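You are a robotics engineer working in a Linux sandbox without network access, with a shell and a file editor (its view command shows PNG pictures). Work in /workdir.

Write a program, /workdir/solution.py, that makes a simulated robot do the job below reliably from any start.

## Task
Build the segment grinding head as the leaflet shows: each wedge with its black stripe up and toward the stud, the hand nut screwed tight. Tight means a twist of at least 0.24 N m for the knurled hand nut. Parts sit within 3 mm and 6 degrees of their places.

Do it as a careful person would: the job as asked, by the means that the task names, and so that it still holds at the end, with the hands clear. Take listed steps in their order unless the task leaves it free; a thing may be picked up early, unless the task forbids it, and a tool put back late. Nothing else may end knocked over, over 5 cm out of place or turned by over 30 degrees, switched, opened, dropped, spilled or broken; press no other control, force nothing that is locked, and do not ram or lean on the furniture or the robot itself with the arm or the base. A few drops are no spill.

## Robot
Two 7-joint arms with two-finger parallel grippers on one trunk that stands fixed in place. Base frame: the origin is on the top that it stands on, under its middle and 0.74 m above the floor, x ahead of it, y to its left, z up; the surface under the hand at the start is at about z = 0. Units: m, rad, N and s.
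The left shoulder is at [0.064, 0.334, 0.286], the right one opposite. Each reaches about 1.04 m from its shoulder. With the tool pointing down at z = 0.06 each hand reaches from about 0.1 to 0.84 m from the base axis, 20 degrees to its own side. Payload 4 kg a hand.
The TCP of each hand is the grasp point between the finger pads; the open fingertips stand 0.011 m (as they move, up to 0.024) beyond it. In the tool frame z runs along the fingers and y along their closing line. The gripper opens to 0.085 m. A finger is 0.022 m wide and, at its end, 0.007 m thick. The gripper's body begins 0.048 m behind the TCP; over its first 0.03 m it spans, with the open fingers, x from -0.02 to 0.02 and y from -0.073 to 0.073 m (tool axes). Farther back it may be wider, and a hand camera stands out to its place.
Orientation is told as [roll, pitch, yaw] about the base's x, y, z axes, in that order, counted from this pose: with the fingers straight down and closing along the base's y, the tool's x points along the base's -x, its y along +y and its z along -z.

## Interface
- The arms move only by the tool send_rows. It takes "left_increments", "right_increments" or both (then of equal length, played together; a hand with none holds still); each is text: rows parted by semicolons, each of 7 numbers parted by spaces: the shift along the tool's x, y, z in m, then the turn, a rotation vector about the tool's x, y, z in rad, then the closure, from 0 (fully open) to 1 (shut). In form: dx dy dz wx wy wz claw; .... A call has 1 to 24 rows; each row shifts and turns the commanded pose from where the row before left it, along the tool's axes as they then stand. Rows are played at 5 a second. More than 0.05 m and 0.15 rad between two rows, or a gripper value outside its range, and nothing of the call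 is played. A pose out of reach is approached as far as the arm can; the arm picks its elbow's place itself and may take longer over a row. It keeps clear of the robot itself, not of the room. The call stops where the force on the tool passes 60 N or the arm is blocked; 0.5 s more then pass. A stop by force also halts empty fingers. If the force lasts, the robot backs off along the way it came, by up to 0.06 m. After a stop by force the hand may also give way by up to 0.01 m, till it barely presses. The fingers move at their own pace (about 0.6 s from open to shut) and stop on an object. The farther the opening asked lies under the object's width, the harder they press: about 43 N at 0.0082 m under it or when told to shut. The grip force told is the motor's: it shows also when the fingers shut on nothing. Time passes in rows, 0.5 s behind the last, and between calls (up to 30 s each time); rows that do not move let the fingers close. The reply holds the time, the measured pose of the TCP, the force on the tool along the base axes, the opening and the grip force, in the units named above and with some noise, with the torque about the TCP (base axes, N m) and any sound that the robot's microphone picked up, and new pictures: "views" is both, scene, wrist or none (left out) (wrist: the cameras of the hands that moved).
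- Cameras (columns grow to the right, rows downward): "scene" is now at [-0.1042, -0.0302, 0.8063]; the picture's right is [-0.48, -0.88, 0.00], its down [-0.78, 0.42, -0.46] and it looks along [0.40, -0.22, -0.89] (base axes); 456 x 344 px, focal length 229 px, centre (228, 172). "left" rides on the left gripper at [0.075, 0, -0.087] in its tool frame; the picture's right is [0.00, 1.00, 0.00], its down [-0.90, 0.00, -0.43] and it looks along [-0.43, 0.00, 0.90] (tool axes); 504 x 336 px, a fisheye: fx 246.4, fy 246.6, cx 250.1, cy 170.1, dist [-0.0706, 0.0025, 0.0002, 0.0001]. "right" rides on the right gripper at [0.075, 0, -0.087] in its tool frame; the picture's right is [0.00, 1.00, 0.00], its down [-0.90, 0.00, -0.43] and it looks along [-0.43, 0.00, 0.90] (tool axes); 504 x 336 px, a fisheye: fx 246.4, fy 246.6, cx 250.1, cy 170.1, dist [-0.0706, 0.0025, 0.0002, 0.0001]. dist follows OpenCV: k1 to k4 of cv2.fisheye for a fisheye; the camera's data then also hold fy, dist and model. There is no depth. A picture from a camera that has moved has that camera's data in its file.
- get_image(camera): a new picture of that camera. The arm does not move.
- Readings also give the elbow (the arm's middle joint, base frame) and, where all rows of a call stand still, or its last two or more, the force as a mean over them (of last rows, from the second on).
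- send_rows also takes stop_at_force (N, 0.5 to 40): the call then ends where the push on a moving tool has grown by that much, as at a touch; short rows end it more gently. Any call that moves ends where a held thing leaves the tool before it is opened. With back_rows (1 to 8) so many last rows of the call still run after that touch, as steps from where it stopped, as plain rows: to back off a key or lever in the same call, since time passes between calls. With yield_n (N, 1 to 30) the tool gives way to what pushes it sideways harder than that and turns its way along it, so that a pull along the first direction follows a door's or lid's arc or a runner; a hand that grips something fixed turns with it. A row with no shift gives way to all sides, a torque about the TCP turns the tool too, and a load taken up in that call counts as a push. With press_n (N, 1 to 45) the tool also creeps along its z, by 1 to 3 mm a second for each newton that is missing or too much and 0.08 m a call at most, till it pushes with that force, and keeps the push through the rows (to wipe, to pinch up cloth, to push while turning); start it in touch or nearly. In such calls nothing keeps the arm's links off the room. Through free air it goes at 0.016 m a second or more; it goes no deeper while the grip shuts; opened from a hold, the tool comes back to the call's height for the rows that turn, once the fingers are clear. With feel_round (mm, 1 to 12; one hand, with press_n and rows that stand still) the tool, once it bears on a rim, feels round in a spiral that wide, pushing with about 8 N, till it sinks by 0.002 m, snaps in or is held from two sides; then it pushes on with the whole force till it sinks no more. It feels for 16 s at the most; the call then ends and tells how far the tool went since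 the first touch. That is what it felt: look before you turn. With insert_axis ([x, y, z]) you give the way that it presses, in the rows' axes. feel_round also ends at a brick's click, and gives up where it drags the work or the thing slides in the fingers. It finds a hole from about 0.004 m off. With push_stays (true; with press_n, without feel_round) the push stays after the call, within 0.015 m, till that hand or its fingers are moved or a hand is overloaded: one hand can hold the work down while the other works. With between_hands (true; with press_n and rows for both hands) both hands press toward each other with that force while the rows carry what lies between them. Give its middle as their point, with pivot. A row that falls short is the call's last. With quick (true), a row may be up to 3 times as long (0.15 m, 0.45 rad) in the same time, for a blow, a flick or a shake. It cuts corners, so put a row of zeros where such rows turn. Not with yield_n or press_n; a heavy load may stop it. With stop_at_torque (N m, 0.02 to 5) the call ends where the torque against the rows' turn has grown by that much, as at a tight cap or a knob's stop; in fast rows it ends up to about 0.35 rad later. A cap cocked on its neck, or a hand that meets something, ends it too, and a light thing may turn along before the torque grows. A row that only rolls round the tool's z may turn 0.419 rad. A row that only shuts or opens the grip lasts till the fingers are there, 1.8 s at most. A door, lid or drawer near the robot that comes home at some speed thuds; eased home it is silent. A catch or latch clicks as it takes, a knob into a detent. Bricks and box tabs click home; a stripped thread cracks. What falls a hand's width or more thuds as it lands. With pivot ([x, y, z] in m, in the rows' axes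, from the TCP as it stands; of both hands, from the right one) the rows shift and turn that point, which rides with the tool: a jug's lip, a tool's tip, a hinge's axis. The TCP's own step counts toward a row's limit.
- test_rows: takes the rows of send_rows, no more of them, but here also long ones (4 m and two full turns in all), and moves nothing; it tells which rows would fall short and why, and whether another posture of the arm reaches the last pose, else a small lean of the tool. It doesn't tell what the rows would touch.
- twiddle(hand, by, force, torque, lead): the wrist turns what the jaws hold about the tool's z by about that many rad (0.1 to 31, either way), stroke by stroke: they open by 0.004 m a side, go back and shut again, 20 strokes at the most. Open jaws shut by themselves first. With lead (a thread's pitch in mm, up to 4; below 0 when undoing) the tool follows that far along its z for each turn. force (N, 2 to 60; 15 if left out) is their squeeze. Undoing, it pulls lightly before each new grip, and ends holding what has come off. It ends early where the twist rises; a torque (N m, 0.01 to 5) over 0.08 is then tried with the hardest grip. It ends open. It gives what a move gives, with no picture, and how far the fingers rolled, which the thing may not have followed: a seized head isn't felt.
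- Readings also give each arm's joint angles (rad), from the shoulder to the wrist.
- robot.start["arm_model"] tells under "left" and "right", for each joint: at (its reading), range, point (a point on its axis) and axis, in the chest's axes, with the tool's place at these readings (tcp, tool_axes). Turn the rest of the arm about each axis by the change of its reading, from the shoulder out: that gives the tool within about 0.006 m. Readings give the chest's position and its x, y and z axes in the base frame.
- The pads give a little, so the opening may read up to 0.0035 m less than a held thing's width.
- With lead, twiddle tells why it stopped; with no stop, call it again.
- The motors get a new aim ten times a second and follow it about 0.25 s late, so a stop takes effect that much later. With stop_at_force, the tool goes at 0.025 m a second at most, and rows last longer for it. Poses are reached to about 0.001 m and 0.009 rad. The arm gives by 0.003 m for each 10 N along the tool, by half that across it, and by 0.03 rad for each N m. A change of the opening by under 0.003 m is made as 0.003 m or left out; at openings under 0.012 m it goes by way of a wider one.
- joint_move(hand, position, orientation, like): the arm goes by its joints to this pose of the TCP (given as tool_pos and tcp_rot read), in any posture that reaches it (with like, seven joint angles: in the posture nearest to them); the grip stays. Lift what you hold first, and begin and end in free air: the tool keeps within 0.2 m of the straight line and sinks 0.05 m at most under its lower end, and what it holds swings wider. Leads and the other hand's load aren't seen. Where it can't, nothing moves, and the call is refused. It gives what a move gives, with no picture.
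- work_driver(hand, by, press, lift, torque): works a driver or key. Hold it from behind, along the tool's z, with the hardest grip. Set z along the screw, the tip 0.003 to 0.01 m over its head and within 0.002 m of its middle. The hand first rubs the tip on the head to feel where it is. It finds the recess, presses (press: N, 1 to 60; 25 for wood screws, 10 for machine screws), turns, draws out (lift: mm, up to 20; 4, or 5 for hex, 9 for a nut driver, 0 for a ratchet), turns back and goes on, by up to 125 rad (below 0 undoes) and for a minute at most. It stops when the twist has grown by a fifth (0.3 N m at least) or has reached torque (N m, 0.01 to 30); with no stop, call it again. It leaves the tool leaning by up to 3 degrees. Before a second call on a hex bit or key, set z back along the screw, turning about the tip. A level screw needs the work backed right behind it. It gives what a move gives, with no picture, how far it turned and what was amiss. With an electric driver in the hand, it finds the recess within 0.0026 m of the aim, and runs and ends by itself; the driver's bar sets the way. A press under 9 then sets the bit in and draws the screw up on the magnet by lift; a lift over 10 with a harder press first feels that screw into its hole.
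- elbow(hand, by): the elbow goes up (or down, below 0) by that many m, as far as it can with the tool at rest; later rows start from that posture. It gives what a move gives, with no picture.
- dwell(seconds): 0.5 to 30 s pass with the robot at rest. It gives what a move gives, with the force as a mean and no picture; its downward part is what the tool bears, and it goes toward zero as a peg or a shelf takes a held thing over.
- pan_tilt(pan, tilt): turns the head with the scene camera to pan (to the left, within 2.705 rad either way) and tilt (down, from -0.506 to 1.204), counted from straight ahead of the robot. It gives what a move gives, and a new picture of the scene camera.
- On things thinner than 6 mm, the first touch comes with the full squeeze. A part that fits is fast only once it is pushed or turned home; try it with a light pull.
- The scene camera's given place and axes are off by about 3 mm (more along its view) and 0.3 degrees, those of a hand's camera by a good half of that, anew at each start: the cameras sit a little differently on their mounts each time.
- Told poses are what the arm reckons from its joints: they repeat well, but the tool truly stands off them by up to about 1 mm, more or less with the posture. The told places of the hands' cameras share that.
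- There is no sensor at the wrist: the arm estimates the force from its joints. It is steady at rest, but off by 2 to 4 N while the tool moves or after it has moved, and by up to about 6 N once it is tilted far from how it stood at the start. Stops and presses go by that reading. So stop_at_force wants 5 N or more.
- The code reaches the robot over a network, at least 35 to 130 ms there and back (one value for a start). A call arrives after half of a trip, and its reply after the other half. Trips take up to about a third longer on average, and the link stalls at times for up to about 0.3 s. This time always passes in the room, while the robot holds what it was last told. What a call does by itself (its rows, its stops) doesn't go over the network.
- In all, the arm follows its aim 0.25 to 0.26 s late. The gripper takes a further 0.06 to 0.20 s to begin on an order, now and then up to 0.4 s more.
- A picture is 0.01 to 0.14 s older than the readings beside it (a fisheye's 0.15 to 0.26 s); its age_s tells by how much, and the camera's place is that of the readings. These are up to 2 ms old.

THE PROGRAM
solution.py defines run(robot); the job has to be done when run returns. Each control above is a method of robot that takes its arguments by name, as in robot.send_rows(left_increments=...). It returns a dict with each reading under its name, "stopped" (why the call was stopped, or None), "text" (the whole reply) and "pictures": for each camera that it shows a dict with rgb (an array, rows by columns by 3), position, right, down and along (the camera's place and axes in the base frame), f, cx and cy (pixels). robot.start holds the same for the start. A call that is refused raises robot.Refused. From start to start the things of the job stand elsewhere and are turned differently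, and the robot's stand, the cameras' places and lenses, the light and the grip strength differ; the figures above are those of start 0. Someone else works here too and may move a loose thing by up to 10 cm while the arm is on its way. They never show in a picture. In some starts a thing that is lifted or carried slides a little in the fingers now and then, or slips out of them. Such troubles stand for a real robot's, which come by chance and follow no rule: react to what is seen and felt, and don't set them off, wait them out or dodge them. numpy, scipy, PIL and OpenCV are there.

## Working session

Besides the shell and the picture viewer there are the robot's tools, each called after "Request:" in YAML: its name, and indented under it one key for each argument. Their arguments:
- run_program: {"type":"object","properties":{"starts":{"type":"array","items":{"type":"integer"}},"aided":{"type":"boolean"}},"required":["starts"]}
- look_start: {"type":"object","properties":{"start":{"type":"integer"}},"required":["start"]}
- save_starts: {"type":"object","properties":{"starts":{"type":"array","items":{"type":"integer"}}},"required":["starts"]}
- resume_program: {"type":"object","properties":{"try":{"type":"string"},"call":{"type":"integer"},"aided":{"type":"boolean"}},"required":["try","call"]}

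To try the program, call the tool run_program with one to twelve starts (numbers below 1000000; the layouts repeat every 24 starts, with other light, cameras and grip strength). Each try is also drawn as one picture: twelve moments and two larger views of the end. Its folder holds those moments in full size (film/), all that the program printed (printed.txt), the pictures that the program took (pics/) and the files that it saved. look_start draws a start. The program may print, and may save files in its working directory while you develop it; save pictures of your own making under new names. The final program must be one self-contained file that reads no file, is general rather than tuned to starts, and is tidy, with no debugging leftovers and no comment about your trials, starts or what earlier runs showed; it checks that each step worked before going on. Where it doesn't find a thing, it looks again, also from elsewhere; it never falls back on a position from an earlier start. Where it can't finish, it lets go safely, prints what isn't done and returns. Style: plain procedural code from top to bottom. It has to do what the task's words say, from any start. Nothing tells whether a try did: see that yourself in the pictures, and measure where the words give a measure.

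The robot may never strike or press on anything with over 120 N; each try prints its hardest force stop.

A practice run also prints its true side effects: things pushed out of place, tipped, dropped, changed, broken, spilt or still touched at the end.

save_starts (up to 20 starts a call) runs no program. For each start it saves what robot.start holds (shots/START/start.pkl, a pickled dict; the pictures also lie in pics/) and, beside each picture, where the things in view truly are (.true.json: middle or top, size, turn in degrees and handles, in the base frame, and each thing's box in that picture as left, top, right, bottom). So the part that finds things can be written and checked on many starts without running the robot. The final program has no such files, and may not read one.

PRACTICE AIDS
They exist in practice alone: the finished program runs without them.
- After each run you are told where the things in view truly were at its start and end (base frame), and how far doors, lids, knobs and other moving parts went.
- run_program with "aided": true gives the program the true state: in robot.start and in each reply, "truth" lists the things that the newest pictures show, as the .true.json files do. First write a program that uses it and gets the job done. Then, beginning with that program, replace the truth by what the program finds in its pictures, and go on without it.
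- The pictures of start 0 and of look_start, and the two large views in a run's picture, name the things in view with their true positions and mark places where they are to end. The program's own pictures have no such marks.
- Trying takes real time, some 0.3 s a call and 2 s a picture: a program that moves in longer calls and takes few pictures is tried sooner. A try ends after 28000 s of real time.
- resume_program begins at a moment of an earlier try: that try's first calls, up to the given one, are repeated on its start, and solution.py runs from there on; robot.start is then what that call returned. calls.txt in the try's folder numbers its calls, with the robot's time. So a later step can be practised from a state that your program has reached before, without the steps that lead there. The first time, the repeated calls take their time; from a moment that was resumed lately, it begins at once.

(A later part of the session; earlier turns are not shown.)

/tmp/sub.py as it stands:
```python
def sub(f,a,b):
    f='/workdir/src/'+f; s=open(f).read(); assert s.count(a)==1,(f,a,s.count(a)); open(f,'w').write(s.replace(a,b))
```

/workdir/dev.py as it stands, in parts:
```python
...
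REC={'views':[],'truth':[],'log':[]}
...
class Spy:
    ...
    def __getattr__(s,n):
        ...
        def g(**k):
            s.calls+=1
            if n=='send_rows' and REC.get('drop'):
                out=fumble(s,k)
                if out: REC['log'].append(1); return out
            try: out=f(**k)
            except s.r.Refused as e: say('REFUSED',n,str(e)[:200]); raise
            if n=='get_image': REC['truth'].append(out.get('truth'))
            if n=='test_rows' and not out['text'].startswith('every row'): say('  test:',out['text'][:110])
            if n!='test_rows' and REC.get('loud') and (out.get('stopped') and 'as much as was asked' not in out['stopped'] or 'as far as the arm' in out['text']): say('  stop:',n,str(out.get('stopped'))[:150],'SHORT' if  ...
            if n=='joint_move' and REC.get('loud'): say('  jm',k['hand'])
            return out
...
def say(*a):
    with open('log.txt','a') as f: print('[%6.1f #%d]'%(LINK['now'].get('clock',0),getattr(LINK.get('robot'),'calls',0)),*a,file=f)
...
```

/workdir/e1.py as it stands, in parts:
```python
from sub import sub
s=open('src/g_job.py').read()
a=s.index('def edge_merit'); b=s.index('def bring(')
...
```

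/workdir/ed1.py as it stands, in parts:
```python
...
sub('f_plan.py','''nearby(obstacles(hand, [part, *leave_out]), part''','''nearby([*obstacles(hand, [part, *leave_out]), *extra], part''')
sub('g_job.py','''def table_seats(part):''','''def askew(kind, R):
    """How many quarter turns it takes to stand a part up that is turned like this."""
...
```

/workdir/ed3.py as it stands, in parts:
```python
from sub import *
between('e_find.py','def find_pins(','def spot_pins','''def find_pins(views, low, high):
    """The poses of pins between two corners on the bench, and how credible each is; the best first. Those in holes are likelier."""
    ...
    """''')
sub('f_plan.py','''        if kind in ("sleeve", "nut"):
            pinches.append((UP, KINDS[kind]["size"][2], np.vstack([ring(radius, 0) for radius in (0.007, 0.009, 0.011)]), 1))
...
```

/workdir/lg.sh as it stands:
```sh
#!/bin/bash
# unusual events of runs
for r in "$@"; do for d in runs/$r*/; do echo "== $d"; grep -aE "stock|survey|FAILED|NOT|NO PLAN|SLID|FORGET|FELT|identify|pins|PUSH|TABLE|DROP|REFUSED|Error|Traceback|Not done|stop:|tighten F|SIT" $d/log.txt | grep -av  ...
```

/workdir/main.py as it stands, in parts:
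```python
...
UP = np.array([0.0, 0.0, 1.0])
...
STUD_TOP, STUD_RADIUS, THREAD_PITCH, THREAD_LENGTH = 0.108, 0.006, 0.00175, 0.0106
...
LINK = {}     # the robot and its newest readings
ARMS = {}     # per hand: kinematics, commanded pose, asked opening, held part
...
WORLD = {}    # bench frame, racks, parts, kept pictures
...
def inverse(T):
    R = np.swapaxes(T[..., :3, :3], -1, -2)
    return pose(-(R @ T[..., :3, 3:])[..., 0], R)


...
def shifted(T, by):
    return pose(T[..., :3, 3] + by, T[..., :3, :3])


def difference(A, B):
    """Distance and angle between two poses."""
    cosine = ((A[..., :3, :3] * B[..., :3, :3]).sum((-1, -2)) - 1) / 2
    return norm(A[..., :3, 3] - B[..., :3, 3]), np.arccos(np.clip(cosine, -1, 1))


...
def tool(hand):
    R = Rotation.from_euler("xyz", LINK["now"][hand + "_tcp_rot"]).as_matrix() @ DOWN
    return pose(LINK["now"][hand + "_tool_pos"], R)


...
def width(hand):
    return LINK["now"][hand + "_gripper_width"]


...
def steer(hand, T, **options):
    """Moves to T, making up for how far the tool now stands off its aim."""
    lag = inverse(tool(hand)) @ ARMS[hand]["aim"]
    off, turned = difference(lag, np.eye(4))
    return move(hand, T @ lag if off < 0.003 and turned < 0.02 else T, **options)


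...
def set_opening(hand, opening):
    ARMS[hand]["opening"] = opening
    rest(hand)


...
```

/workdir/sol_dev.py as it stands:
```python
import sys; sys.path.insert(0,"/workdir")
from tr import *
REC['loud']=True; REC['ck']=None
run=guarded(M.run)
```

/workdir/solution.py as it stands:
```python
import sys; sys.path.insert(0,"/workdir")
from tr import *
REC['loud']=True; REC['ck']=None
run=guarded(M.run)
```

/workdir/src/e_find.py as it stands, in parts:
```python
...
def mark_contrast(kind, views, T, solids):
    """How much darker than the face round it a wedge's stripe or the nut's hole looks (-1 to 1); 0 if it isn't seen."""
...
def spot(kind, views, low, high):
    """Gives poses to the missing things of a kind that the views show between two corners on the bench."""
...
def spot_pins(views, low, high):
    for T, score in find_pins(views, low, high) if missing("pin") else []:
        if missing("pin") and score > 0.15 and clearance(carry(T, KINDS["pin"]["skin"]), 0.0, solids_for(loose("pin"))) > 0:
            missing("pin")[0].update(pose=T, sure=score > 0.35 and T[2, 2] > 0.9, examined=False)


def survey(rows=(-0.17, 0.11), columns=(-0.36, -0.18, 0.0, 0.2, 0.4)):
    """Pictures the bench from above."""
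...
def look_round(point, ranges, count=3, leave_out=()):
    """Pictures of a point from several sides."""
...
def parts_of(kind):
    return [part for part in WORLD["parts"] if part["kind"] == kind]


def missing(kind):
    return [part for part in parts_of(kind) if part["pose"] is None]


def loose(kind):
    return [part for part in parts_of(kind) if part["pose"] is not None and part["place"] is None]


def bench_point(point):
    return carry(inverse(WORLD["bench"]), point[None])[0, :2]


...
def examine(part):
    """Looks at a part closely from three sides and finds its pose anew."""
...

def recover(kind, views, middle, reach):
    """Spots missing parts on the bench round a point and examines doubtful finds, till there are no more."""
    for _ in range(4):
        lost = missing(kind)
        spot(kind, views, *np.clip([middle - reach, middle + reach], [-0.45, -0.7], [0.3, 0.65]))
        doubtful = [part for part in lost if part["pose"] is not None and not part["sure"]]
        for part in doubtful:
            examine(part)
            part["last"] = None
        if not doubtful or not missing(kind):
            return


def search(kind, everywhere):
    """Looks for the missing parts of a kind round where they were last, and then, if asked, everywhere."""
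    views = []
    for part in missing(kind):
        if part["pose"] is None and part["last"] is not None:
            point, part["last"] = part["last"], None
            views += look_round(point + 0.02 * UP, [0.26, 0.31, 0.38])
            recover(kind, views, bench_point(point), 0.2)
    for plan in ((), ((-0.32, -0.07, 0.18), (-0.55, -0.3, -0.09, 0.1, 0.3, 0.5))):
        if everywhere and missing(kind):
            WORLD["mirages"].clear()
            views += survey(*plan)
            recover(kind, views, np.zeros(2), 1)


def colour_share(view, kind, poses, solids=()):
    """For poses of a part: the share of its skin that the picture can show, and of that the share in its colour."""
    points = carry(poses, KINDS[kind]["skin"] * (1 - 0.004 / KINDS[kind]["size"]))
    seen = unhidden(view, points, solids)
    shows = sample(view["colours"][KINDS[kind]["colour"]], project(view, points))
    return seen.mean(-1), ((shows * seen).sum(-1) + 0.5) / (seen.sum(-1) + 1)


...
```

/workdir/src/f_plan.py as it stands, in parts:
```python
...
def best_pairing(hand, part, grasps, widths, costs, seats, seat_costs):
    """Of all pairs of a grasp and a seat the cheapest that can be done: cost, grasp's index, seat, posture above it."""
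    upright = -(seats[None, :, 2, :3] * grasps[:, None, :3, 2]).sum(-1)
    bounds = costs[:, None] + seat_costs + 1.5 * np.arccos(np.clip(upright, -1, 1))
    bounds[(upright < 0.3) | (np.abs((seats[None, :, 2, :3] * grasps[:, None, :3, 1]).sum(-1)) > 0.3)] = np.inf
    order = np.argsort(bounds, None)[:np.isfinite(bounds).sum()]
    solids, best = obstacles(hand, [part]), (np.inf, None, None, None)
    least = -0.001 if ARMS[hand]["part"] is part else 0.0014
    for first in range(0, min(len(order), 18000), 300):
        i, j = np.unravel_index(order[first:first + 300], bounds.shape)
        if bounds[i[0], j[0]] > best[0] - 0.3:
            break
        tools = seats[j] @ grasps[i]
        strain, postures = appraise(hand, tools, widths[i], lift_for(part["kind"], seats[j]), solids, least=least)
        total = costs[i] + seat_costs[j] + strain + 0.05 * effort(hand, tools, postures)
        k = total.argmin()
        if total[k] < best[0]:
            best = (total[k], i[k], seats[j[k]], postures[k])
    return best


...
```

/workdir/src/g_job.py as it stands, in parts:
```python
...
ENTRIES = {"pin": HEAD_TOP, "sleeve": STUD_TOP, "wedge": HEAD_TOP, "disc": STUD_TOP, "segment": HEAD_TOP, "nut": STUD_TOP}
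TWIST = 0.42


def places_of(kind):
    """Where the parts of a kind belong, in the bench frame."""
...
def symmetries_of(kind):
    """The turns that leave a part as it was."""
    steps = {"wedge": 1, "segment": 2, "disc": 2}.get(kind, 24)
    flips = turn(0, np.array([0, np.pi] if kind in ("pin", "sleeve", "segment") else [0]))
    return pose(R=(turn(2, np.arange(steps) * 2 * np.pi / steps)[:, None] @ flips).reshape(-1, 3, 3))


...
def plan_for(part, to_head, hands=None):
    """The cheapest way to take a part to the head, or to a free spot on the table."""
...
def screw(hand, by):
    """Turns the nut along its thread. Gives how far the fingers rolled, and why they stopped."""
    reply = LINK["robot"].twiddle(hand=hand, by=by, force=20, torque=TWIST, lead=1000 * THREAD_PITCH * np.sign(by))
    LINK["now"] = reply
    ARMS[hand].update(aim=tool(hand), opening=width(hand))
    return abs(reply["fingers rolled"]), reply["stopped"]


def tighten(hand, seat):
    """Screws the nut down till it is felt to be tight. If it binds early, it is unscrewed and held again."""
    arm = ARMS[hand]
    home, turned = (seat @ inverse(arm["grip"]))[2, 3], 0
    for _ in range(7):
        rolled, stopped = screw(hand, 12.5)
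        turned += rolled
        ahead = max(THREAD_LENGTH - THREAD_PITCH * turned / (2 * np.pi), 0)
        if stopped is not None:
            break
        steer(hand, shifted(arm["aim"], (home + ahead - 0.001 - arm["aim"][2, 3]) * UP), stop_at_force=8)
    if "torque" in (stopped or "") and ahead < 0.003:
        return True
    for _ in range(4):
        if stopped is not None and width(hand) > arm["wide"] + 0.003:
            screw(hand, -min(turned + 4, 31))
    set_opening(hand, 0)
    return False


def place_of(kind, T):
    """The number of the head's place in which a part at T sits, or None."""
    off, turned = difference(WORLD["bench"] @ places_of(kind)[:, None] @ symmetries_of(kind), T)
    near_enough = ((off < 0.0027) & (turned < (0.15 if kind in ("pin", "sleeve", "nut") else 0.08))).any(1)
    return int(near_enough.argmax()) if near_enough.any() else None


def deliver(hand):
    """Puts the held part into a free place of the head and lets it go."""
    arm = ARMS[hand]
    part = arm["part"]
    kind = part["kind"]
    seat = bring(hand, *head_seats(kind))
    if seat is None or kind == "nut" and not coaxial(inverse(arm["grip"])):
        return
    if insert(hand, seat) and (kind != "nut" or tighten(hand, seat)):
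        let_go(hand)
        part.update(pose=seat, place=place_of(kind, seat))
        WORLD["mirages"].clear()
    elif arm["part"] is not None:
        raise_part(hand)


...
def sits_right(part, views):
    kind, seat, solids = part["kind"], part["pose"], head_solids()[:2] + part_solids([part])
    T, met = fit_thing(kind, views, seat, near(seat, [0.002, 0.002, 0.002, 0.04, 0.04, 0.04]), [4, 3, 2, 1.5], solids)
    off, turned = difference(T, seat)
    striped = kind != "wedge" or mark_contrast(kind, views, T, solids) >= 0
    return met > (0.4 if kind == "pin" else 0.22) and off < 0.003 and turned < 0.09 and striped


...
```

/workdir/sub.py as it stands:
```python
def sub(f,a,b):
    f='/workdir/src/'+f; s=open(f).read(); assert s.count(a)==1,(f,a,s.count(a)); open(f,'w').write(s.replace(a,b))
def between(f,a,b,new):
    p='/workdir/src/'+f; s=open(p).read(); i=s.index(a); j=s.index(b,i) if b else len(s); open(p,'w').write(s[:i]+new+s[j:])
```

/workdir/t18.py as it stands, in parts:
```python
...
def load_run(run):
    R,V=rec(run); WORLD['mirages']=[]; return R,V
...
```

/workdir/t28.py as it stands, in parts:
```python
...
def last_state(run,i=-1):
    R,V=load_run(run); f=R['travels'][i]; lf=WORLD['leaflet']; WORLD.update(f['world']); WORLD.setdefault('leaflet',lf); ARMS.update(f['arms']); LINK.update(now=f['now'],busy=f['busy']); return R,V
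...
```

View /workdir/view/a.png

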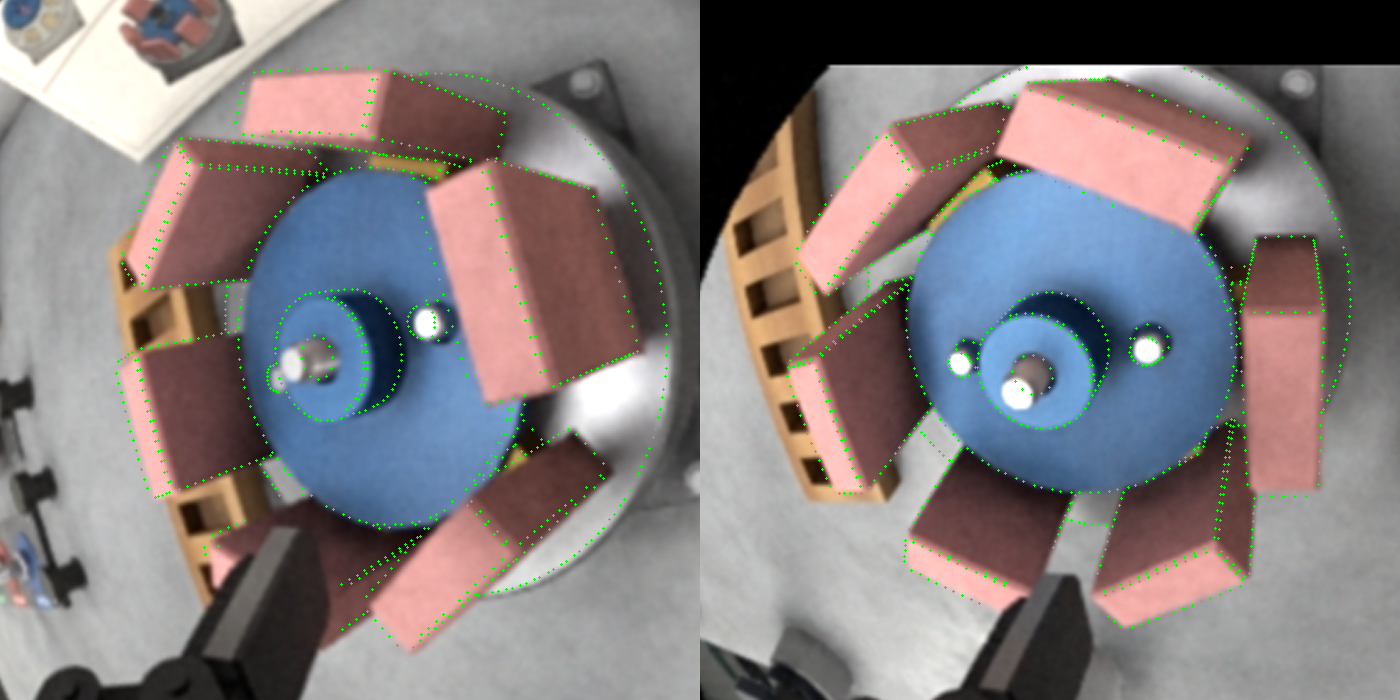

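```bash
cd /workdir; cat > e_.py <<'E'
from sub import *
between('g_job.py','def tighten(hand, seat):','def deliver(hand):','''def tighten(hand, seat):
    """Screws the nut down till it is felt to be tight. If it binds early, it is unscrewed and held again.

    Between the turns the open fingers go down to where they cover the whole knurl.
    """
    arm, turned = ARMS[hand], 0
    for _ in range(7):
        rolled, stopped = screw(hand, 12.5)
        turned += rolled
        ahead = max(THREAD_LENGTH - THREAD_PITCH * turned / (2 * np.pi), 0)
        if stopped is not None and "shut on nothing" not in stopped:
            break
        set_opening(hand, max(width(hand), arm["wide"] + 0.016))
        steer(hand, shifted(arm["aim"], (seat[2, 3] + ahead + KNURL_GRIP - arm["aim"][2, 3]) * UP), stop_at_force=8)
        arm["grip"] = inverse(tool(hand)) @ shifted(seat, ahead * UP)
    if "torque" in (stopped or "") and ahead < 0.003:
        return True
    for _ in range(4):
        if width(hand) > arm["wide"] + 0.003:
            screw(hand, -min(turned + 4, 31))
    set_opening(hand, 0)
    return False


def is_seated(kind, T, seat):
    """Whether a pose found in pictures is that of a seat. As no part can sink below its seat, more is allowed for that way."""
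    off, turned = difference(shifted(T, np.clip(seat[..., 2:3, 3] - T[2, 3], 0, 0.004) * UP), seat)
    return (off < 0.0032) & (turned < (0.15 if kind in ("pin", "sleeve", "nut") else 0.085))


def place_of(kind, T):
    """The number of the head's place in which a part at T sits, or None."""
    seated = is_seated(kind, T, WORLD["bench"] @ places_of(kind)[:, None] @ symmetries_of(kind)).any(1)
    return int(seated.argmax()) if seated.any() else None


''')
sub('g_job.py','TWIST = 0.42\n','TWIST, KNURL_GRIP = 0.42, 0.0175\n') if 'TWIST = 0.42' in open('src/g_job.py').read() else sub('f_plan.py','TWIST = 0.42\n','TWIST, KNURL_GRIP = 0.42, 0.0175\n')
sub('g_job.py','''    off, turned = difference(T, seat)
    striped = kind != "wedge" or mark_contrast(kind, views, T, solids) >= 0
    return met > (0.4 if kind == "pin" else 0.22) and off < 0.003 and turned < 0.09 and striped''','''    striped = kind != "wedge" or mark_contrast(kind, views, T, solids) >= 0
    return met > (0.4 if kind == "pin" else 0.22) and is_seated(kind, T, seat) and striped''')
between('e_find.py','def recover(kind','def colour_share','''def recover(kind, views, middle, reach):
    """Spots missing parts on the bench round a point and examines doubtful finds, till there are no more."""
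    for _ in range(4):
        lost = missing(kind)
        spot(kind, views, *np.clip([middle - reach, middle + reach], [-0.45, -0.7], [0.3, 0.65]))
        doubtful = [part for part in lost if part["pose"] is not None and not part["sure"]]
        for part in doubtful:
            trace = part["last"]
            examine(part)
            part["last"] = part["last"] if trace is None else trace
        if not doubtful or not missing(kind):
            return


def search(kind, everywhere):
    """Looks for the missing parts of a kind round where they were last, and then, if asked, everywhere.

    A part may be moved meanwhile, so a first find that doesn't hold is followed up in new pictures.
    """
    for part in missing(kind) * 2:
        if part["pose"] is None and part["last"] is not None:
            point, part["last"] = part["last"], None
            recover(kind, look_round(point + 0.02 * UP, [0.26, 0.31, 0.38]), bench_point(point), 0.2)
    views = []
    for plan in ((), ((-0.32, -0.07, 0.18), (-0.55, -0.3, -0.09, 0.1, 0.3, 0.5))):
        if everywhere and missing(kind):
            WORLD["mirages"].clear()
            views += survey(*plan)
            recover(kind, views, np.zeros(2), 1)
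    for part in parts_of(kind):
        part["last"] = None


''')
sub('e_find.py','if missing("pin") and score > 0.15 and','if missing("pin") and score > 0.05 and')
sub('f_plan.py','bounds[(upright < 0.3) |','bounds[(upright < 0.22) |')
E
python e_.py; ./build.sh; grep -n "last\"" src/*.py | cut -c1-170; cat > t44.py <<'E'
from t28 import *
for run,clock in (('029_start65',215.2),('027_start63',228.5),('027_start49',None)):
    R,V=load_run(run)
    ts=[i for i,t in enumerate(R['travels']) if any(p['kind']=='pin' and p['pose'] is not None and abs(p['pose'][2,2])<.3 and p['examined'] for p in t['world']['parts'])]
    R,V=last_state(run,ts[0])
    for p in WORLD['parts']: p['tried']=[]; p.setdefault('cleared',0)
    part=[p for p in loose('pin') if abs(p['pose'][2,2])<.3][0]
    for hand in WORLD['hands']:
      LINK['busy']=hand
      pl=plan_for(part,True,[hand])
      if np.isfinite(pl['cost']): print(run,hand,round(pl['cost'],2),np.degrees(np.arccos(-(part['pose']@pl['grasp'])[2,2])).round(),np.degrees(np.arccos(-(pl['seat']@pl['grasp'])[2,2])).round(),mm(inverse(pl['grasp']))[:3])
E
timeout 500 python t44.py
```

```text
src/e_find.py:320:    WORLD["parts"] = [{"kind": kind, "pose": None, "place": None, "last": None, "sure": True, "examined": False, "tried": [], "cleared": 0}
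src/e_find.py:352:            trace = part["last"]
src/e_find.py:354:            part["last"] = part["last"] if trace is None else trace
src/e_find.py:365:        if part["pose"] is None and part["last"] is not None:
src/e_find.py:366:            point, part["last"] = part["last"], None
src/e_find.py:375:        part["last"] = None
src/g_job.py:540:            if all(part["last"] is None for part in missing(kind)):
029_start65 left 5.61 30.0 60.0 [ 2.92 -0.   29.  ]
027_start63 left 5.18 15.0 75.0 [-7.97 -0.   26.69]
```

```bash
cd /workdir; python - <<'E'
s=open('dev.py').read()
s=s.replace("            if n=='get_image': REC","            if n!='test_rows' and 'sound' in out.get('text','').lower(): say('  SOUND',[l for l in out['text'].splitlines() if 'sound' in l.lower()][0][:120])\n            if n=='twiddle': REC.setdefault('twiddles',[]).append(out['text'])\n            if n=='get_image': REC")
open('dev.py','w').write(s)
E
sed -i 's/stock|survey|/stock|SOUND|survey|/' lg.sh; cp sol_dev.py solution.py
```

```text
(no output)
```

Request:
run_program:
  starts: [77,78,79,80,81,82,83,84,86,87,89,98]
  aided: true

```text
start 77: the program ran to its end; ended at 1297 s after 696 calls; force stops 0; side effects: none; picture: runs/030_start77/film.png
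truly, at the start (base frame, m): grinding segment middle [0.516, 0.277, 0.043], turned 40.0 degrees; brass wedge middle [0.237, 0.306, 0.02], turned -49.0 degrees; grinding segment middle [0.586, 0.366, 0.043], turned 148.0 degrees; brass wedge middle [0.124, 0.255, 0.02], turned 164.0 degrees; grinding segment middle [0.292, 0.395, 0.043], turned -97.0 degrees; brass wedge middle [0.461, 0.076, 0.02], turned 70.0 degrees; grinding segment middle [0.161, 0.349, 0.043], turned -122.0 degrees; brass wedge middle [0.063, -0.083, 0.02], turned -37.0 degrees; grinding segment middle [0.487, 0.185, 0.049], turned -45.0 degrees; brass wedge middle [0.279, -0.036, 0.02], turned 80.0 degrees; grinding segment middle [0.408, 0.008, 0.043], turned -31.0 degrees; brass wedge middle [0.009, -0.202, 0.02], turned 104.0 degrees; drive pin middle [0.106, -0.044, 0.029], turned 135.0 degrees; drive pin middle [0.148, -0.086, 0.029], turned 135.0 degrees; nylon sleeve middle [0.295, -0.112, 0.025], turned -107.0 degrees; clamp disc middle [0.637, 0.241, 0.013], turned -122.0 degrees
truly, at the end (base frame, m): grinding segment middle [0.366, 0.074, 0.078], turned -15.0 degrees; grinding segment middle [0.315, 0.022, 0.078], turned 105.0 degrees; grinding segment middle [0.246, 0.041, 0.078], turned -135.0 degrees; grinding segment middle [0.348, 0.143, 0.078], turned -134.0 degrees; brass wedge middle [0.349, 0.078, 0.05], turned -15.0 degrees; grinding segment middle [0.279, 0.161, 0.078], turned -75.0 degrees; brass wedge middle [0.283, 0.144, 0.05], turned 104.0 degrees; grinding segment middle [0.228, 0.111, 0.078], turned -15.0 degrees; drive pin middle [0.319, 0.114, 0.063], turned 165.0 degrees; clamp disc middle [0.297, 0.092, 0.083], turned -136.0 degrees; knurled hand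 nut middle [0.297, 0.092, 0.106], turned -24.0 degrees
The grinding head is built and the nut is tight.
VERDICT {'segment': (6, 1.4, 0), 'wedge': (6, 1.5, 1), 'pin': (2, 1.0, 0), 'sleeve': (1, 0.7, 0), 'disc': (1, 0.6, 0), 'nut': (1, 0.6, 0)}

start 78: the program ran to its end; ended at 1003 s after 626 calls; force stops 0; side effects: none; picture: runs/030_start78/film.png
truly, at the start (base frame, m): grinding segment middle [0.334, 0.188, 0.043], turned 37.0 degrees; brass wedge middle [0.113, -0.216, 0.02], turned -112.0 degrees; grinding segment middle [0.262, 0.194, 0.043], turned 49.0 degrees; brass wedge middle [0.357, -0.231, 0.02], turned 3.0 degrees; grinding segment middle [0.284, 0.375, 0.043], turned 108.0 degrees; brass wedge middle [0.114, 0.026, 0.02], turned 37.0 degrees; grinding segment middle [0.009, 0.217, 0.043], turned -143.0 degrees; brass wedge middle [0.137, -0.31, 0.02], turned -64.0 degrees; grinding segment middle [0.383, 0.402, 0.043], turned 93.0 degrees; brass wedge middle [0.374, 0.106, 0.02], turned -53.0 degrees; grinding segment middle [0.083, 0.11, 0.043], turned -97.0 degrees; brass wedge middle [0.394, 0.177, 0.02], turned 29.0 degrees; drive pin middle [0.204, -0.162, 0.029], turned -175.0 degrees; drive pin middle [0.263, -0.157, 0.029], turned -175.0 degrees; nylon sleeve middle [0.081, -0.117, 0.007], turned -113.0 degrees; clamp disc middle [0.164, 0.455, 0.013], turned -160.0 degrees
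truly, at the end (base frame, m): grinding segment middle [0.245, 0.147, 0.078], turned 90.0 degrees; grinding segment middle [0.183, 0.11, 0.078], turned -29.0 degrees; brass wedge middle [0.291, 0.047, 0.05], turned -30.0 degrees; grinding segment middle [0.308, 0.111, 0.078], turned 30.0 degrees; grinding segment middle [0.183, 0.038, 0.078], turned -150.0 degrees; grinding segment middle [0.308, 0.038, 0.078], turned -30.0 degrees; grinding segment middle [0.245, 0.003, 0.078], turned -89.0 degrees; drive pin middle [0.245, 0.043, 0.063], turned -160.0 degrees; drive pin middle [0.246, 0.107, 0.063], turned -161.0 degrees; clamp disc middle [0.245, 0.076, 0.083], turned 89.0 degrees; knurled hand nut middle [0.245, 0.075, 0.106], turned -129.0 degrees; knurled arbor nut middle [0.165, 0.58, 0.022], turned 180.0 degrees
The grinding head is built and the nut is tight.
VERDICT {'segment': (6, 1.3, 0), 'wedge': (6, 1.8, 1), 'pin': (2, 0.9, 0), 'sleeve': (1, 1.3, 0), 'disc': (1, 1.0, 0)}

start 79: the program ran to its end; ended at 856 s after 550 calls; force stops 0; side effects: none; picture: runs/030_start79/film.png
truly, at the start (base frame, m): grinding segment middle [0.332, -0.362, 0.043], turned 25.0 degrees; brass wedge middle [0.089, -0.512, 0.02], turned 173.0 degrees; grinding segment middle [0.435, -0.459, 0.043], turned -102.0 degrees; brass wedge middle [0.107, -0.811, 0.02], turned -60.0 degrees; grinding segment middle [0.171, -0.41, 0.043], turned -35.0 degrees; brass wedge middle [0.383, -0.792, 0.02], turned 89.0 degrees; grinding segment middle [0.139, -0.311, 0.043], turned -148.0 degrees; brass wedge middle [0.294, -0.818, 0.02], turned -155.0 degrees; grinding segment middle [0.276, -0.343, 0.043], turned -38.0 degrees; brass wedge middle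 [0.136, -0.611, 0.02], turned 62.0 degrees; grinding segment middle [0.487, -0.209, 0.043], turned 16.0 degrees; brass wedge middle [0.228, -0.571, 0.02], turned -67.0 degrees; drive pin middle [0.244, -0.697, 0.029], turned 178.0 degrees; drive pin middle [0.304, -0.699, 0.029], turned 178.0 degrees; nylon sleeve middle [0.133, -0.728, 0.007], turned -131.0 degrees; clamp disc middle [0.214, -0.109, 0.013], turned -173.0 degrees
truly, at the end (base frame, m): grinding segment middle [0.295, -0.403, 0.078], turned 90.0 degrees; brass wedge middle [0.248, -0.448, 0.05], turned 150.0 degrees; grinding segment middle [0.295, -0.548, 0.078], turned -90.0 degrees; grinding segment middle [0.233, -0.512, 0.078], turned 31.0 degrees; brass wedge middle [0.248, -0.502, 0.05], turned -150.0 degrees; grinding segment middle [0.357, -0.44, 0.078], turned -150.0 degrees; brass wedge middle [0.295, -0.529, 0.05], turned -90.0 degrees; grinding segment middle [0.232, -0.439, 0.078], turned 150.0 degrees; brass wedge middle [0.295, -0.421, 0.05], turned 90.0 degrees; grinding segment middle [0.357, -0.511, 0.078], turned -31.0 degrees; brass wedge middle [0.342, -0.449, 0.05], turned 30.0 degrees; drive pin middle [0.295, -0.508, 0.063], turned -152.0 degrees; drive pin middle [0.295, -0.443, 0.063], turned -152.0 degrees; nylon sleeve middle [0.295, -0.475, 0.063], turned -68.0 degrees; clamp disc middle [0.295, -0.475, 0.083], turned 90.0 degrees; knurled hand nut middle [0.295, -0.475, 0.106], turned 76.0 degrees
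The grinding head is built and the nut is tight.
VERDICT {'segment': (6, 1.1, 0), 'wedge': (6, 1.2, 0), 'pin': (2, 1.0, 0), 'sleeve': (1, 0.7, 0), 'disc': (1, 0.5, 0)}

start 80: the program ran to its end; ended at 1266 s after 845 calls; force stops 0; side effects: none; picture: runs/030_start80/film.png
truly, at the start (base frame, m): grinding segment middle [0.214, -0.484, 0.043], turned -162.0 degrees; brass wedge middle [0.112, -0.719, 0.02], turned 76.0 degrees; grinding segment middle [0.321, -0.298, 0.009], turned -32.0 degrees; brass wedge middle [0.464, -0.766, 0.02], turned -34.0 degrees; grinding segment middle [0.195, -0.281, 0.043], turned -152.0 degrees; brass wedge middle [0.125, -0.629, 0.02], turned 27.0 degrees; grinding segment middle [0.418, -0.026, 0.043], turned -153.0 degrees; brass wedge middle [0.293, -0.76, 0.02], turned -174.0 degrees; grinding segment middle [0.205, -0.396, 0.043], turned 155.0 degrees; brass wedge middle [0.205, -0.573, 0.02], turned -145.0 degrees; grinding segment middle [0.473, -0.304, 0.043], turned 61.0 degrees; brass wedge middle [0.488, -0.516, 0.02], turned 29.0 degrees; drive pin middle [0.309, -0.672, 0.029], turned -179.0 degrees; drive pin middle [0.369, -0.671, 0.029], turned -179.0 degrees; nylon sleeve middle [0.493, -0.453, 0.007], turned -17.0 degrees; clamp disc middle [0.245, -0.083, 0.013], turned -5.0 degrees
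truly, at the end (base frame, m): grinding segment middle [0.282, -0.389, 0.078], turned 149.0 degrees; grinding segment middle [0.344, -0.497, 0.078], turned 90.0 degrees; brass wedge middle [0.392, -0.452, 0.05], turned -30.0 degrees; grinding segment middle [0.344, -0.354, 0.078], turned 90.0 degrees; brass wedge middle [0.298, -0.398, 0.05], turned 150.0 degrees; grinding segment middle [0.407, -0.461, 0.078], turned 150.0 degrees; grinding segment middle [0.408, -0.389, 0.078], turned -150.0 degrees; brass wedge middle [0.298, -0.452, 0.05], turned -150.0 degrees; grinding segment middle [0.282, -0.461, 0.078], turned 30.0 degrees; drive pin middle [0.345, -0.457, 0.063], turned -149.0 degrees; drive pin middle [0.345, -0.393, 0.063], turned -178.0 degrees; clamp disc middle [0.345, -0.426, 0.083], turned -90.0 degrees; knurled hand nut middle [0.345, -0.425, 0.106], turned -174.0 degrees
The grinding head is built and the nut is tight.
VERDICT {'segment': (6, 1.4, 0), 'wedge': (5, 0.7, 0), 'pin': (2, 0.5, 0), 'sleeve': (1, 1.0, 0), 'disc': (1, 1.0, 0), 'nut': (1, 0.2, 0)}

start 81: the program ran to its end; ended at 855 s after 538 calls; force stops 0; side effects: none; picture: runs/030_start81/film.png
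truly, at the start (base frame, m): grinding segment middle [0.508, -0.162, 0.043], turned 100.0 degrees; brass wedge middle [0.193, -0.241, 0.02], turned -125.0 degrees; grinding segment middle [0.137, -0.447, 0.009], turned 64.0 degrees; brass wedge middle [0.131, -0.667, 0.02], turned 40.0 degrees; grinding segment middle [0.213, -0.391, 0.009], turned -133.0 degrees; brass wedge middle [0.196, -0.674, 0.02], turned -133.0 degrees; grinding segment middle [0.429, -0.287, 0.043], turned 89.0 degrees; brass wedge middle [0.478, -0.518, 0.02], turned 75.0 degrees; grinding segment middle [0.294, -0.148, 0.043], turned -78.0 degrees; brass wedge middle [0.539, -0.681, 0.02], turned 72.0 degrees; grinding segment middle [0.483, -0.399, 0.043], turned 45.0 degrees; brass wedge middle [0.389, -0.75, 0.02], turned -60.0 degrees; drive pin middle [0.246, -0.648, 0.029], turned -180.0 degrees; drive pin middle [0.306, -0.648, 0.029], turned -180.0 degrees; nylon sleeve middle [0.463, -0.331, 0.007], turned -163.0 degrees; clamp disc middle [0.45, -0.044, 0.013], turned -133.0 degrees
truly, at the end (base frame, m): grinding segment middle [0.407, -0.389, 0.078], turned 29.0 degrees; brass wedge middle [0.298, -0.398, 0.05], turned 150.0 degrees; grinding segment middle [0.344, -0.498, 0.078], turned -90.0 degrees; brass wedge middle [0.392, -0.399, 0.05], turned 29.0 degrees; grinding segment middle [0.408, -0.461, 0.078], turned -30.0 degrees; brass wedge middle [0.345, -0.479, 0.05], turned -90.0 degrees; grinding segment middle [0.283, -0.389, 0.078], turned -30.0 degrees; brass wedge middle [0.298, -0.452, 0.05], turned -150.0 degrees; grinding segment middle [0.345, -0.353, 0.078], turned -90.0 degrees; brass wedge middle [0.344, -0.371, 0.05], turned 90.0 degrees; grinding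 segment middle [0.282, -0.461, 0.078], turned 30.0 degrees; brass wedge middle [0.392, -0.452, 0.05], turned -30.0 degrees; drive pin middle [0.345, -0.457, 0.063], turned -135.0 degrees; drive pin middle [0.345, -0.393, 0.063], turned 165.0 degrees; nylon sleeve middle [0.345, -0.425, 0.063], turned 176.0 degrees; clamp disc middle [0.345, -0.424, 0.083], turned 90.0 degrees
The grinding head is built and the nut is tight.
VERDICT {'segment': (6, 1.6, 0), 'wedge': (6, 1.4, 1), 'pin': (2, 0.9, 0), 'sleeve': (1, 0.8, 0), 'disc': (1, 0.6, 0)}

start 82: the program ran to its end; ended at 890 s after 546 calls; force stops 0; side effects: none; picture: runs/030_start82/film.png
truly, at the start (base frame, m): grinding segment middle [0.348, -0.196, 0.043], turned -87.0 degrees; brass wedge middle [0.313, -0.773, 0.02], turned 85.0 degrees; grinding segment middle [0.056, -0.452, 0.043], turned -85.0 degrees; brass wedge middle [0.041, -0.584, 0.02], turned -173.0 degrees; grinding segment middle [0.32, -0.152, 0.043], turned -97.0 degrees; brass wedge middle [0.077, -0.642, 0.02], turned -108.0 degrees; grinding segment middle [0.373, -0.455, 0.043], turned -161.0 degrees; brass wedge middle [0.012, -0.813, 0.02], turned 126.0 degrees; grinding segment middle [0.314, -0.361, 0.043], turned 152.0 degrees; brass wedge middle [0.12, -0.548, 0.02], turned -132.0 degrees; grinding segment middle [0.379, -0.565, 0.043], turned -109.0 degrees; brass wedge middle [0.144, -0.746, 0.02], turned 95.0 degrees; drive pin middle [0.172, -0.693, 0.029], turned 179.0 degrees; drive pin middle [0.232, -0.694, 0.029], turned 179.0 degrees; nylon sleeve middle [0.254, -0.782, 0.007], turned 12.0 degrees; clamp disc middle [0.194, -0.115, 0.013], turned -22.0 degrees
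truly, at the end (base frame, m): grinding segment middle [0.307, -0.439, 0.078], turned -150.0 degrees; brass wedge middle [0.292, -0.502, 0.05], turned -30.0 degrees; grinding segment middle [0.245, -0.403, 0.078], turned -90.0 degrees; brass wedge middle [0.198, -0.449, 0.05], turned 150.0 degrees; grinding segment middle [0.244, -0.547, 0.078], turned -90.0 degrees; grinding segment middle [0.307, -0.511, 0.078], turned 150.0 degrees; grinding segment middle [0.183, -0.438, 0.078], turned 150.0 degrees; grinding segment middle [0.183, -0.511, 0.078], turned -151.0 degrees; drive pin middle [0.245, -0.443, 0.063], turned -137.0 degrees; drive pin middle [0.245, -0.507, 0.063], turned -151.0 degrees; clamp disc middle [0.245, -0.474, 0.083], turned -90.0 degrees; knurled hand nut middle [0.245, -0.475, 0.106], turned 48.0 degrees
The grinding head is built and the nut is tight.
VERDICT {'segment': (7, 144.7, 0), 'wedge': (4, 135.7, 1), 'pin': (2, 0.5, 0), 'disc': (1, 0.9, 0), 'nut': (1, 0.1, 0)}

start 83: the program ran to its end; ended at 917 s after 602 calls; force stops 0; side effects: none; picture: runs/030_start83/film.png
truly, at the start (base frame, m): grinding segment middle [0.179, -0.096, 0.043], turned 36.0 degrees; brass wedge middle [0.475, -0.463, 0.02], turned -142.0 degrees; grinding segment middle [0.465, -0.258, 0.043], turned 79.0 degrees; brass wedge middle [0.207, -0.359, 0.02], turned -76.0 degrees; grinding segment middle [0.484, -0.392, 0.043], turned -37.0 degrees; brass wedge middle [0.383, -0.724, 0.02], turned 35.0 degrees; grinding segment middle [0.162, -0.22, 0.043], turned 6.0 degrees; brass wedge middle [0.37, -0.665, 0.02], turned -48.0 degrees; grinding segment middle [0.232, -0.305, 0.043], turned -151.0 degrees; brass wedge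 middle [0.44, -0.699, 0.02], turned 180.0 degrees; grinding segment middle [0.569, -0.113, 0.043], turned 42.0 degrees; brass wedge middle [0.301, -0.67, 0.02], turned 99.0 degrees; drive pin middle [0.275, -0.602, 0.029], turned -180.0 degrees; drive pin middle [0.335, -0.602, 0.029], turned -180.0 degrees; nylon sleeve middle [0.456, -0.329, 0.007], turned -175.0 degrees; clamp disc middle [0.422, 0.01, 0.013], turned -133.0 degrees
truly, at the end (base frame, m): grinding segment middle [0.407, -0.411, 0.078], turned -31.0 degrees; brass wedge middle [0.298, -0.402, 0.05], turned -150.0 degrees; grinding segment middle [0.344, -0.303, 0.078], turned 90.0 degrees; brass wedge middle [0.392, -0.402, 0.05], turned -30.0 degrees; grinding segment middle [0.283, -0.412, 0.078], turned 30.0 degrees; brass wedge middle [0.392, -0.348, 0.05], turned 30.0 degrees; grinding segment middle [0.346, -0.447, 0.078], turned -90.0 degrees; brass wedge middle [0.345, -0.321, 0.05], turned 90.0 degrees; grinding segment middle [0.282, -0.339, 0.078], turned 150.0 degrees; brass wedge middle [0.346, -0.429, 0.05], turned -90.0 degrees; grinding segment middle [0.407, -0.339, 0.078], turned 31.0 degrees; brass wedge middle [0.299, -0.348, 0.05], turned 150.0 degrees; drive pin middle [0.345, -0.407, 0.063], turned -134.0 degrees; drive pin middle [0.345, -0.343, 0.063], turned -180.0 degrees; nylon sleeve middle [0.345, -0.374, 0.063], turned 180.0 degrees; clamp disc middle [0.345, -0.374, 0.083], turned 90.0 degrees
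The grinding head is built and the nut is tight.
VERDICT {'segment': (6, 1.3, 0), 'wedge': (6, 1.1, 0), 'pin': (2, 0.5, 0), 'sleeve': (1, 1.0, 0), 'disc': (1, 0.9, 0)}

start 84: the program ran to its end; ended at 876 s after 577 calls; force stops 0; side effects: none; picture: runs/030_start84/film.png
truly, at the start (base frame, m): grinding segment middle [0.155, -0.199, 0.043], turned -118.0 degrees; brass wedge middle [0.167, -0.446, 0.02], turned -167.0 degrees; grinding segment middle [0.194, -0.344, 0.043], turned -79.0 degrees; brass wedge middle [0.167, -0.689, 0.02], turned -163.0 degrees; grinding segment middle [0.408, -0.117, 0.043], turned 13.0 degrees; brass wedge middle [0.281, -0.541, 0.023], turned -159.0 degrees; grinding segment middle [0.171, -0.283, 0.043], turned -160.0 degrees; brass wedge middle [0.363, -0.716, 0.02], turned -5.0 degrees; grinding segment middle [0.467, -0.319, 0.043], turned -42.0 degrees; brass wedge middle [0.219, -0.498, 0.02], turned -148.0 degrees; grinding segment middle [0.365, -0.3, 0.043], turned -29.0 degrees; brass wedge middle [0.127, -0.53, 0.02], turned -26.0 degrees; drive pin middle [0.285, -0.653, 0.029], turned -179.0 degrees; drive pin middle [0.345, -0.653, 0.029], turned -179.0 degrees; nylon sleeve middle [0.486, -0.692, 0.007], turned 134.0 degrees; clamp disc middle [0.218, -0.082, 0.013], turned -81.0 degrees
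truly, at the end (base frame, m): grinding segment middle [0.408, -0.39, 0.078], turned -150.0 degrees; brass wedge middle [0.298, -0.452, 0.05], turned -150.0 degrees; grinding segment middle [0.345, -0.353, 0.078], turned -90.0 degrees; brass wedge middle [0.344, -0.479, 0.05], turned -90.0 degrees; grinding segment middle [0.345, -0.498, 0.078], turned -90.0 degrees; brass wedge middle [0.392, -0.452, 0.05], turned -30.0 degrees; grinding segment middle [0.407, -0.462, 0.078], turned 150.0 degrees; brass wedge middle [0.392, -0.399, 0.05], turned 30.0 degrees; grinding segment middle [0.283, -0.461, 0.078], turned -150.0 degrees; brass wedge middle [0.298, -0.399, 0.05], turned 150.0 degrees; grinding segment middle [0.282, -0.39, 0.078], turned -30.0 degrees; brass wedge middle [0.345, -0.371, 0.05], turned 90.0 degrees; drive pin middle [0.345, -0.458, 0.063], turned -149.0 degrees; drive pin middle [0.344, -0.394, 0.063], turned -179.0 degrees; nylon sleeve middle [0.345, -0.425, 0.063], turned 143.0 degrees; clamp disc middle [0.345, -0.425, 0.083], turned -90.0 degrees
The grinding head is built and the nut is tight.
VERDICT {'segment': (6, 1.3, 0), 'wedge': (6, 1.4, 0), 'pin': (2, 1.7, 0), 'sleeve': (1, 0.7, 0), 'disc': (1, 0.5, 0)}

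start 86: the program ran to its end; ended at 964 s after 608 calls; force stops 0; side effects: none; picture: runs/030_start86/film.png
truly, at the start (base frame, m): grinding segment middle [0.139, -0.261, 0.043], turned -130.0 degrees; brass wedge middle [0.131, -0.523, 0.02], turned 162.0 degrees; grinding segment middle [0.183, -0.398, 0.043], turned -49.0 degrees; brass wedge middle [0.403, -0.591, 0.005], turned 65.0 degrees; grinding segment middle [0.116, -0.418, 0.043], turned 87.0 degrees; brass wedge middle [0.205, -0.51, 0.02], turned 3.0 degrees; grinding segment middle [0.221, -0.456, 0.043], turned -94.0 degrees; brass wedge middle [0.259, -0.824, 0.02], turned -56.0 degrees; grinding segment middle [0.478, -0.404, 0.043], turned -29.0 degrees; brass wedge middle [0.338, -0.589, 0.02], turned 82.0 degrees; grinding segment middle [0.325, -0.35, 0.043], turned -51.0 degrees; brass wedge middle [0.484, -0.491, 0.02], turned -62.0 degrees; drive pin middle [0.295, -0.707, 0.029], turned 171.0 degrees; drive pin middle [0.354, -0.716, 0.029], turned 171.0 degrees; nylon sleeve middle [0.235, -0.724, 0.007], turned -179.0 degrees; clamp disc middle [0.438, -0.089, 0.013], turned 153.0 degrees
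truly, at the end (base frame, m): grinding segment middle [0.408, -0.439, 0.078], turned -150.0 degrees; brass wedge middle [0.298, -0.502, 0.05], turned -150.0 degrees; grinding segment middle [0.407, -0.511, 0.078], turned -31.0 degrees; brass wedge middle [0.392, -0.448, 0.05], turned 30.0 degrees; grinding segment middle [0.345, -0.547, 0.078], turned 90.0 degrees; grinding segment middle [0.283, -0.439, 0.078], turned -30.0 degrees; grinding segment middle [0.345, -0.403, 0.078], turned -90.0 degrees; brass wedge middle [0.298, -0.448, 0.05], turned 150.0 degrees; grinding segment middle [0.283, -0.511, 0.078], turned -150.0 degrees; brass wedge middle [0.346, -0.529, 0.05], turned -90.0 degrees; drive pin middle [0.346, -0.508, 0.063], turned 171.0 degrees; drive pin middle [0.345, -0.443, 0.063], turned -159.0 degrees; clamp disc middle [0.345, -0.475, 0.083], turned 90.0 degrees; knurled hand nut middle [0.345, -0.475, 0.106], turned 76.0 degrees
The grinding head is built and the nut is tight.
VERDICT {'segment': (7, 144.5, 0), 'wedge': (6, 164.1, 9), 'pin': (2, 1.6, 0), 'disc': (1, 0.4, 0), 'nut': (1, 0.4, 0)}

start 87: the program ran to its end; ended at 1107 s after 664 calls; force stops 0; side effects: none; picture: runs/030_start87/film.png
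truly, at the start (base frame, m): grinding segment middle [0.263, 0.244, 0.043], turned -104.0 degrees; brass wedge middle [0.103, -0.225, 0.02], turned -47.0 degrees; grinding segment middle [0.122, 0.043, 0.043], turned -86.0 degrees; brass wedge middle [0.422, 0.233, 0.02], turned -15.0 degrees; grinding segment middle [0.155, 0.176, 0.043], turned -15.0 degrees; brass wedge middle [0.307, -0.264, 0.02], turned -155.0 degrees; grinding segment middle [0.1, 0.101, 0.043], turned 180.0 degrees; brass wedge middle [0.089, 0.243, 0.02], turned 24.0 degrees; grinding segment middle [0.422, 0.134, 0.043], turned -163.0 degrees; brass wedge middle [0.179, 0.242, 0.02], turned -177.0 degrees; grinding segment middle [0.134, 0.426, 0.043], turned 91.0 degrees; brass wedge middle [0.338, 0.25, 0.02], turned 116.0 degrees; drive pin middle [0.125, -0.126, 0.029], turned -179.0 degrees; drive pin middle [0.185, -0.125, 0.029], turned -179.0 degrees; nylon sleeve middle [0.18, -0.211, 0.007], turned 68.0 degrees; clamp disc middle [0.375, 0.477, 0.013], turned -82.0 degrees
truly, at the end (base frame, m): grinding segment middle [0.232, 0.161, 0.078], turned 149.0 degrees; grinding segment middle [0.357, 0.089, 0.078], turned -31.0 degrees; grinding segment middle [0.233, 0.089, 0.078], turned 29.0 degrees; grinding segment middle [0.358, 0.161, 0.078], turned -150.0 degrees; grinding segment middle [0.296, 0.197, 0.078], turned 90.0 degrees; grinding segment middle [0.295, 0.053, 0.078], turned -91.0 degrees; drive pin middle [0.295, 0.156, 0.063], turned -164.0 degrees; clamp disc middle [0.294, 0.125, 0.083], turned -90.0 degrees; knurled hand nut middle [0.295, 0.125, 0.106], turned -102.0 degrees
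The grinding head is built and the nut is tight.
VERDICT {'segment': (6, 1.3, 0), 'wedge': (5, 1.2, 1), 'pin': (2, 1.1, 0), 'sleeve': (1, 0.8, 0), 'disc': (1, 1.5, 0), 'nut': (1, 0.6, 0)}

start 89: the program ran to its end; ended at 1622 s after 1043 calls; force stops 0; side effects: none; picture: runs/030_start89/film.png
truly, at the start (base frame, m): grinding segment middle [0.092, 0.137, 0.009], turned 154.0 degrees; brass wedge middle [0.059, 0.063, 0.008], turned 5.0 degrees; grinding segment middle [0.117, 0.457, 0.043], turned -52.0 degrees; brass wedge middle [0.1, 0.257, 0.02], turned -23.0 degrees; grinding segment middle [0.372, 0.076, 0.043], turned 60.0 degrees; brass wedge middle [0.211, -0.242, 0.02], turned 154.0 degrees; grinding segment middle [0.15, 0.337, 0.043], turned -157.0 degrees; brass wedge middle [0.298, 0.275, 0.02], turned 113.0 degrees; grinding segment middle [0.24, 0.306, 0.043], turned 98.0 degrees; brass wedge middle [0.299, -0.142, 0.02], turned -67.0 degrees; grinding segment middle [0.267, 0.494, 0.043], turned 111.0 degrees; brass wedge middle [0.23, -0.113, 0.02], turned 96.0 degrees; drive pin middle [0.176, -0.059, 0.029], turned -180.0 degrees; drive pin middle [0.236, -0.058, 0.029], turned -180.0 degrees; nylon sleeve middle [0.352, -0.145, 0.007], turned 86.0 degrees; clamp disc middle [0.423, 0.543, 0.013], turned 49.0 degrees
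truly, at the end (base frame, m): grinding segment middle [0.307, 0.139, 0.078], turned 150.0 degrees; grinding segment middle [0.308, 0.21, 0.078], turned -150.0 degrees; grinding segment middle [0.182, 0.211, 0.078], turned -30.0 degrees; grinding segment middle [0.183, 0.138, 0.078], turned -150.0 degrees; grinding segment middle [0.245, 0.246, 0.078], turned 90.0 degrees; grinding segment middle [0.246, 0.103, 0.078], turned 90.0 degrees; drive pin middle [0.246, 0.206, 0.063], turned -146.0 degrees; clamp disc middle [0.245, 0.174, 0.083], turned -95.0 degrees; knurled hand nut middle [0.245, 0.175, 0.106], turned -128.0 degrees; knurled arbor nut middle [0.165, 0.68, 0.022], turned 180.0 degrees
The grinding head is built and the nut is tight.
VERDICT {'segment': (6, 1.5, 0), 'wedge': (6, 149.1, 0), 'pin': (2, 1.8, 5), 'sleeve': (1, 0.7, 0), 'disc': (1, 1.1, 0), 'nut': (1, 0.4, 0)}

start 98: the program ran to its end; ended at 1255 s after 793 calls; force stops 0; side effects: none; picture: runs/030_start98/film.png
truly, at the start (base frame, m): grinding segment middle [0.044, 0.13, 0.043], turned 128.0 degrees; brass wedge middle [0.437, -0.109, 0.02], turned 21.0 degrees; grinding segment middle [0.05, 0.466, 0.043], turned -19.0 degrees; brass wedge middle [0.264, -0.139, 0.02], turned -85.0 degrees; grinding segment middle [0.076, 0.185, 0.043], turned -71.0 degrees; brass wedge middle [0.271, 0.067, 0.02], turned 122.0 degrees; grinding segment middle [0.248, 0.294, 0.043], turned 76.0 degrees; brass wedge middle [0.363, -0.149, 0.02], turned 141.0 degrees; grinding segment middle [0.125, 0.278, 0.043], turned -172.0 degrees; brass wedge middle [0.1, 0.015, 0.02], turned 168.0 degrees; grinding segment middle [0.377, 0.237, 0.043], turned 3.0 degrees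; brass wedge middle [0.125, -0.135, 0.02], turned 37.0 degrees; drive pin middle [0.175, -0.052, 0.029], turned -180.0 degrees; drive pin middle [0.235, -0.052, 0.029], turned -180.0 degrees; nylon sleeve middle [0.136, 0.104, 0.007], turned 92.0 degrees; clamp disc middle [0.347, 0.52, 0.013], turned 14.0 degrees
truly, at the end (base frame, m): grinding segment middle [0.245, 0.103, 0.078], turned 90.0 degrees; grinding segment middle [0.307, 0.139, 0.078], turned 150.0 degrees; grinding segment middle [0.307, 0.211, 0.078], turned 30.0 degrees; grinding segment middle [0.245, 0.247, 0.078], turned 90.0 degrees; grinding segment middle [0.183, 0.212, 0.078], turned 151.0 degrees; grinding segment middle [0.182, 0.139, 0.078], turned 30.0 degrees; clamp disc middle [0.246, 0.175, 0.083], turned -90.0 degrees; knurled hand nut middle [0.245, 0.175, 0.106], turned -31.0 degrees
The grinding head is built and the nut is tight.
VERDICT {'segment': (6, 1.5, 0), 'wedge': (6, 0.7, 1), 'pin': (2, 0.8, 0), 'sleeve': (1, 1.5, 0), 'disc': (1, 1.3, 0)}
```

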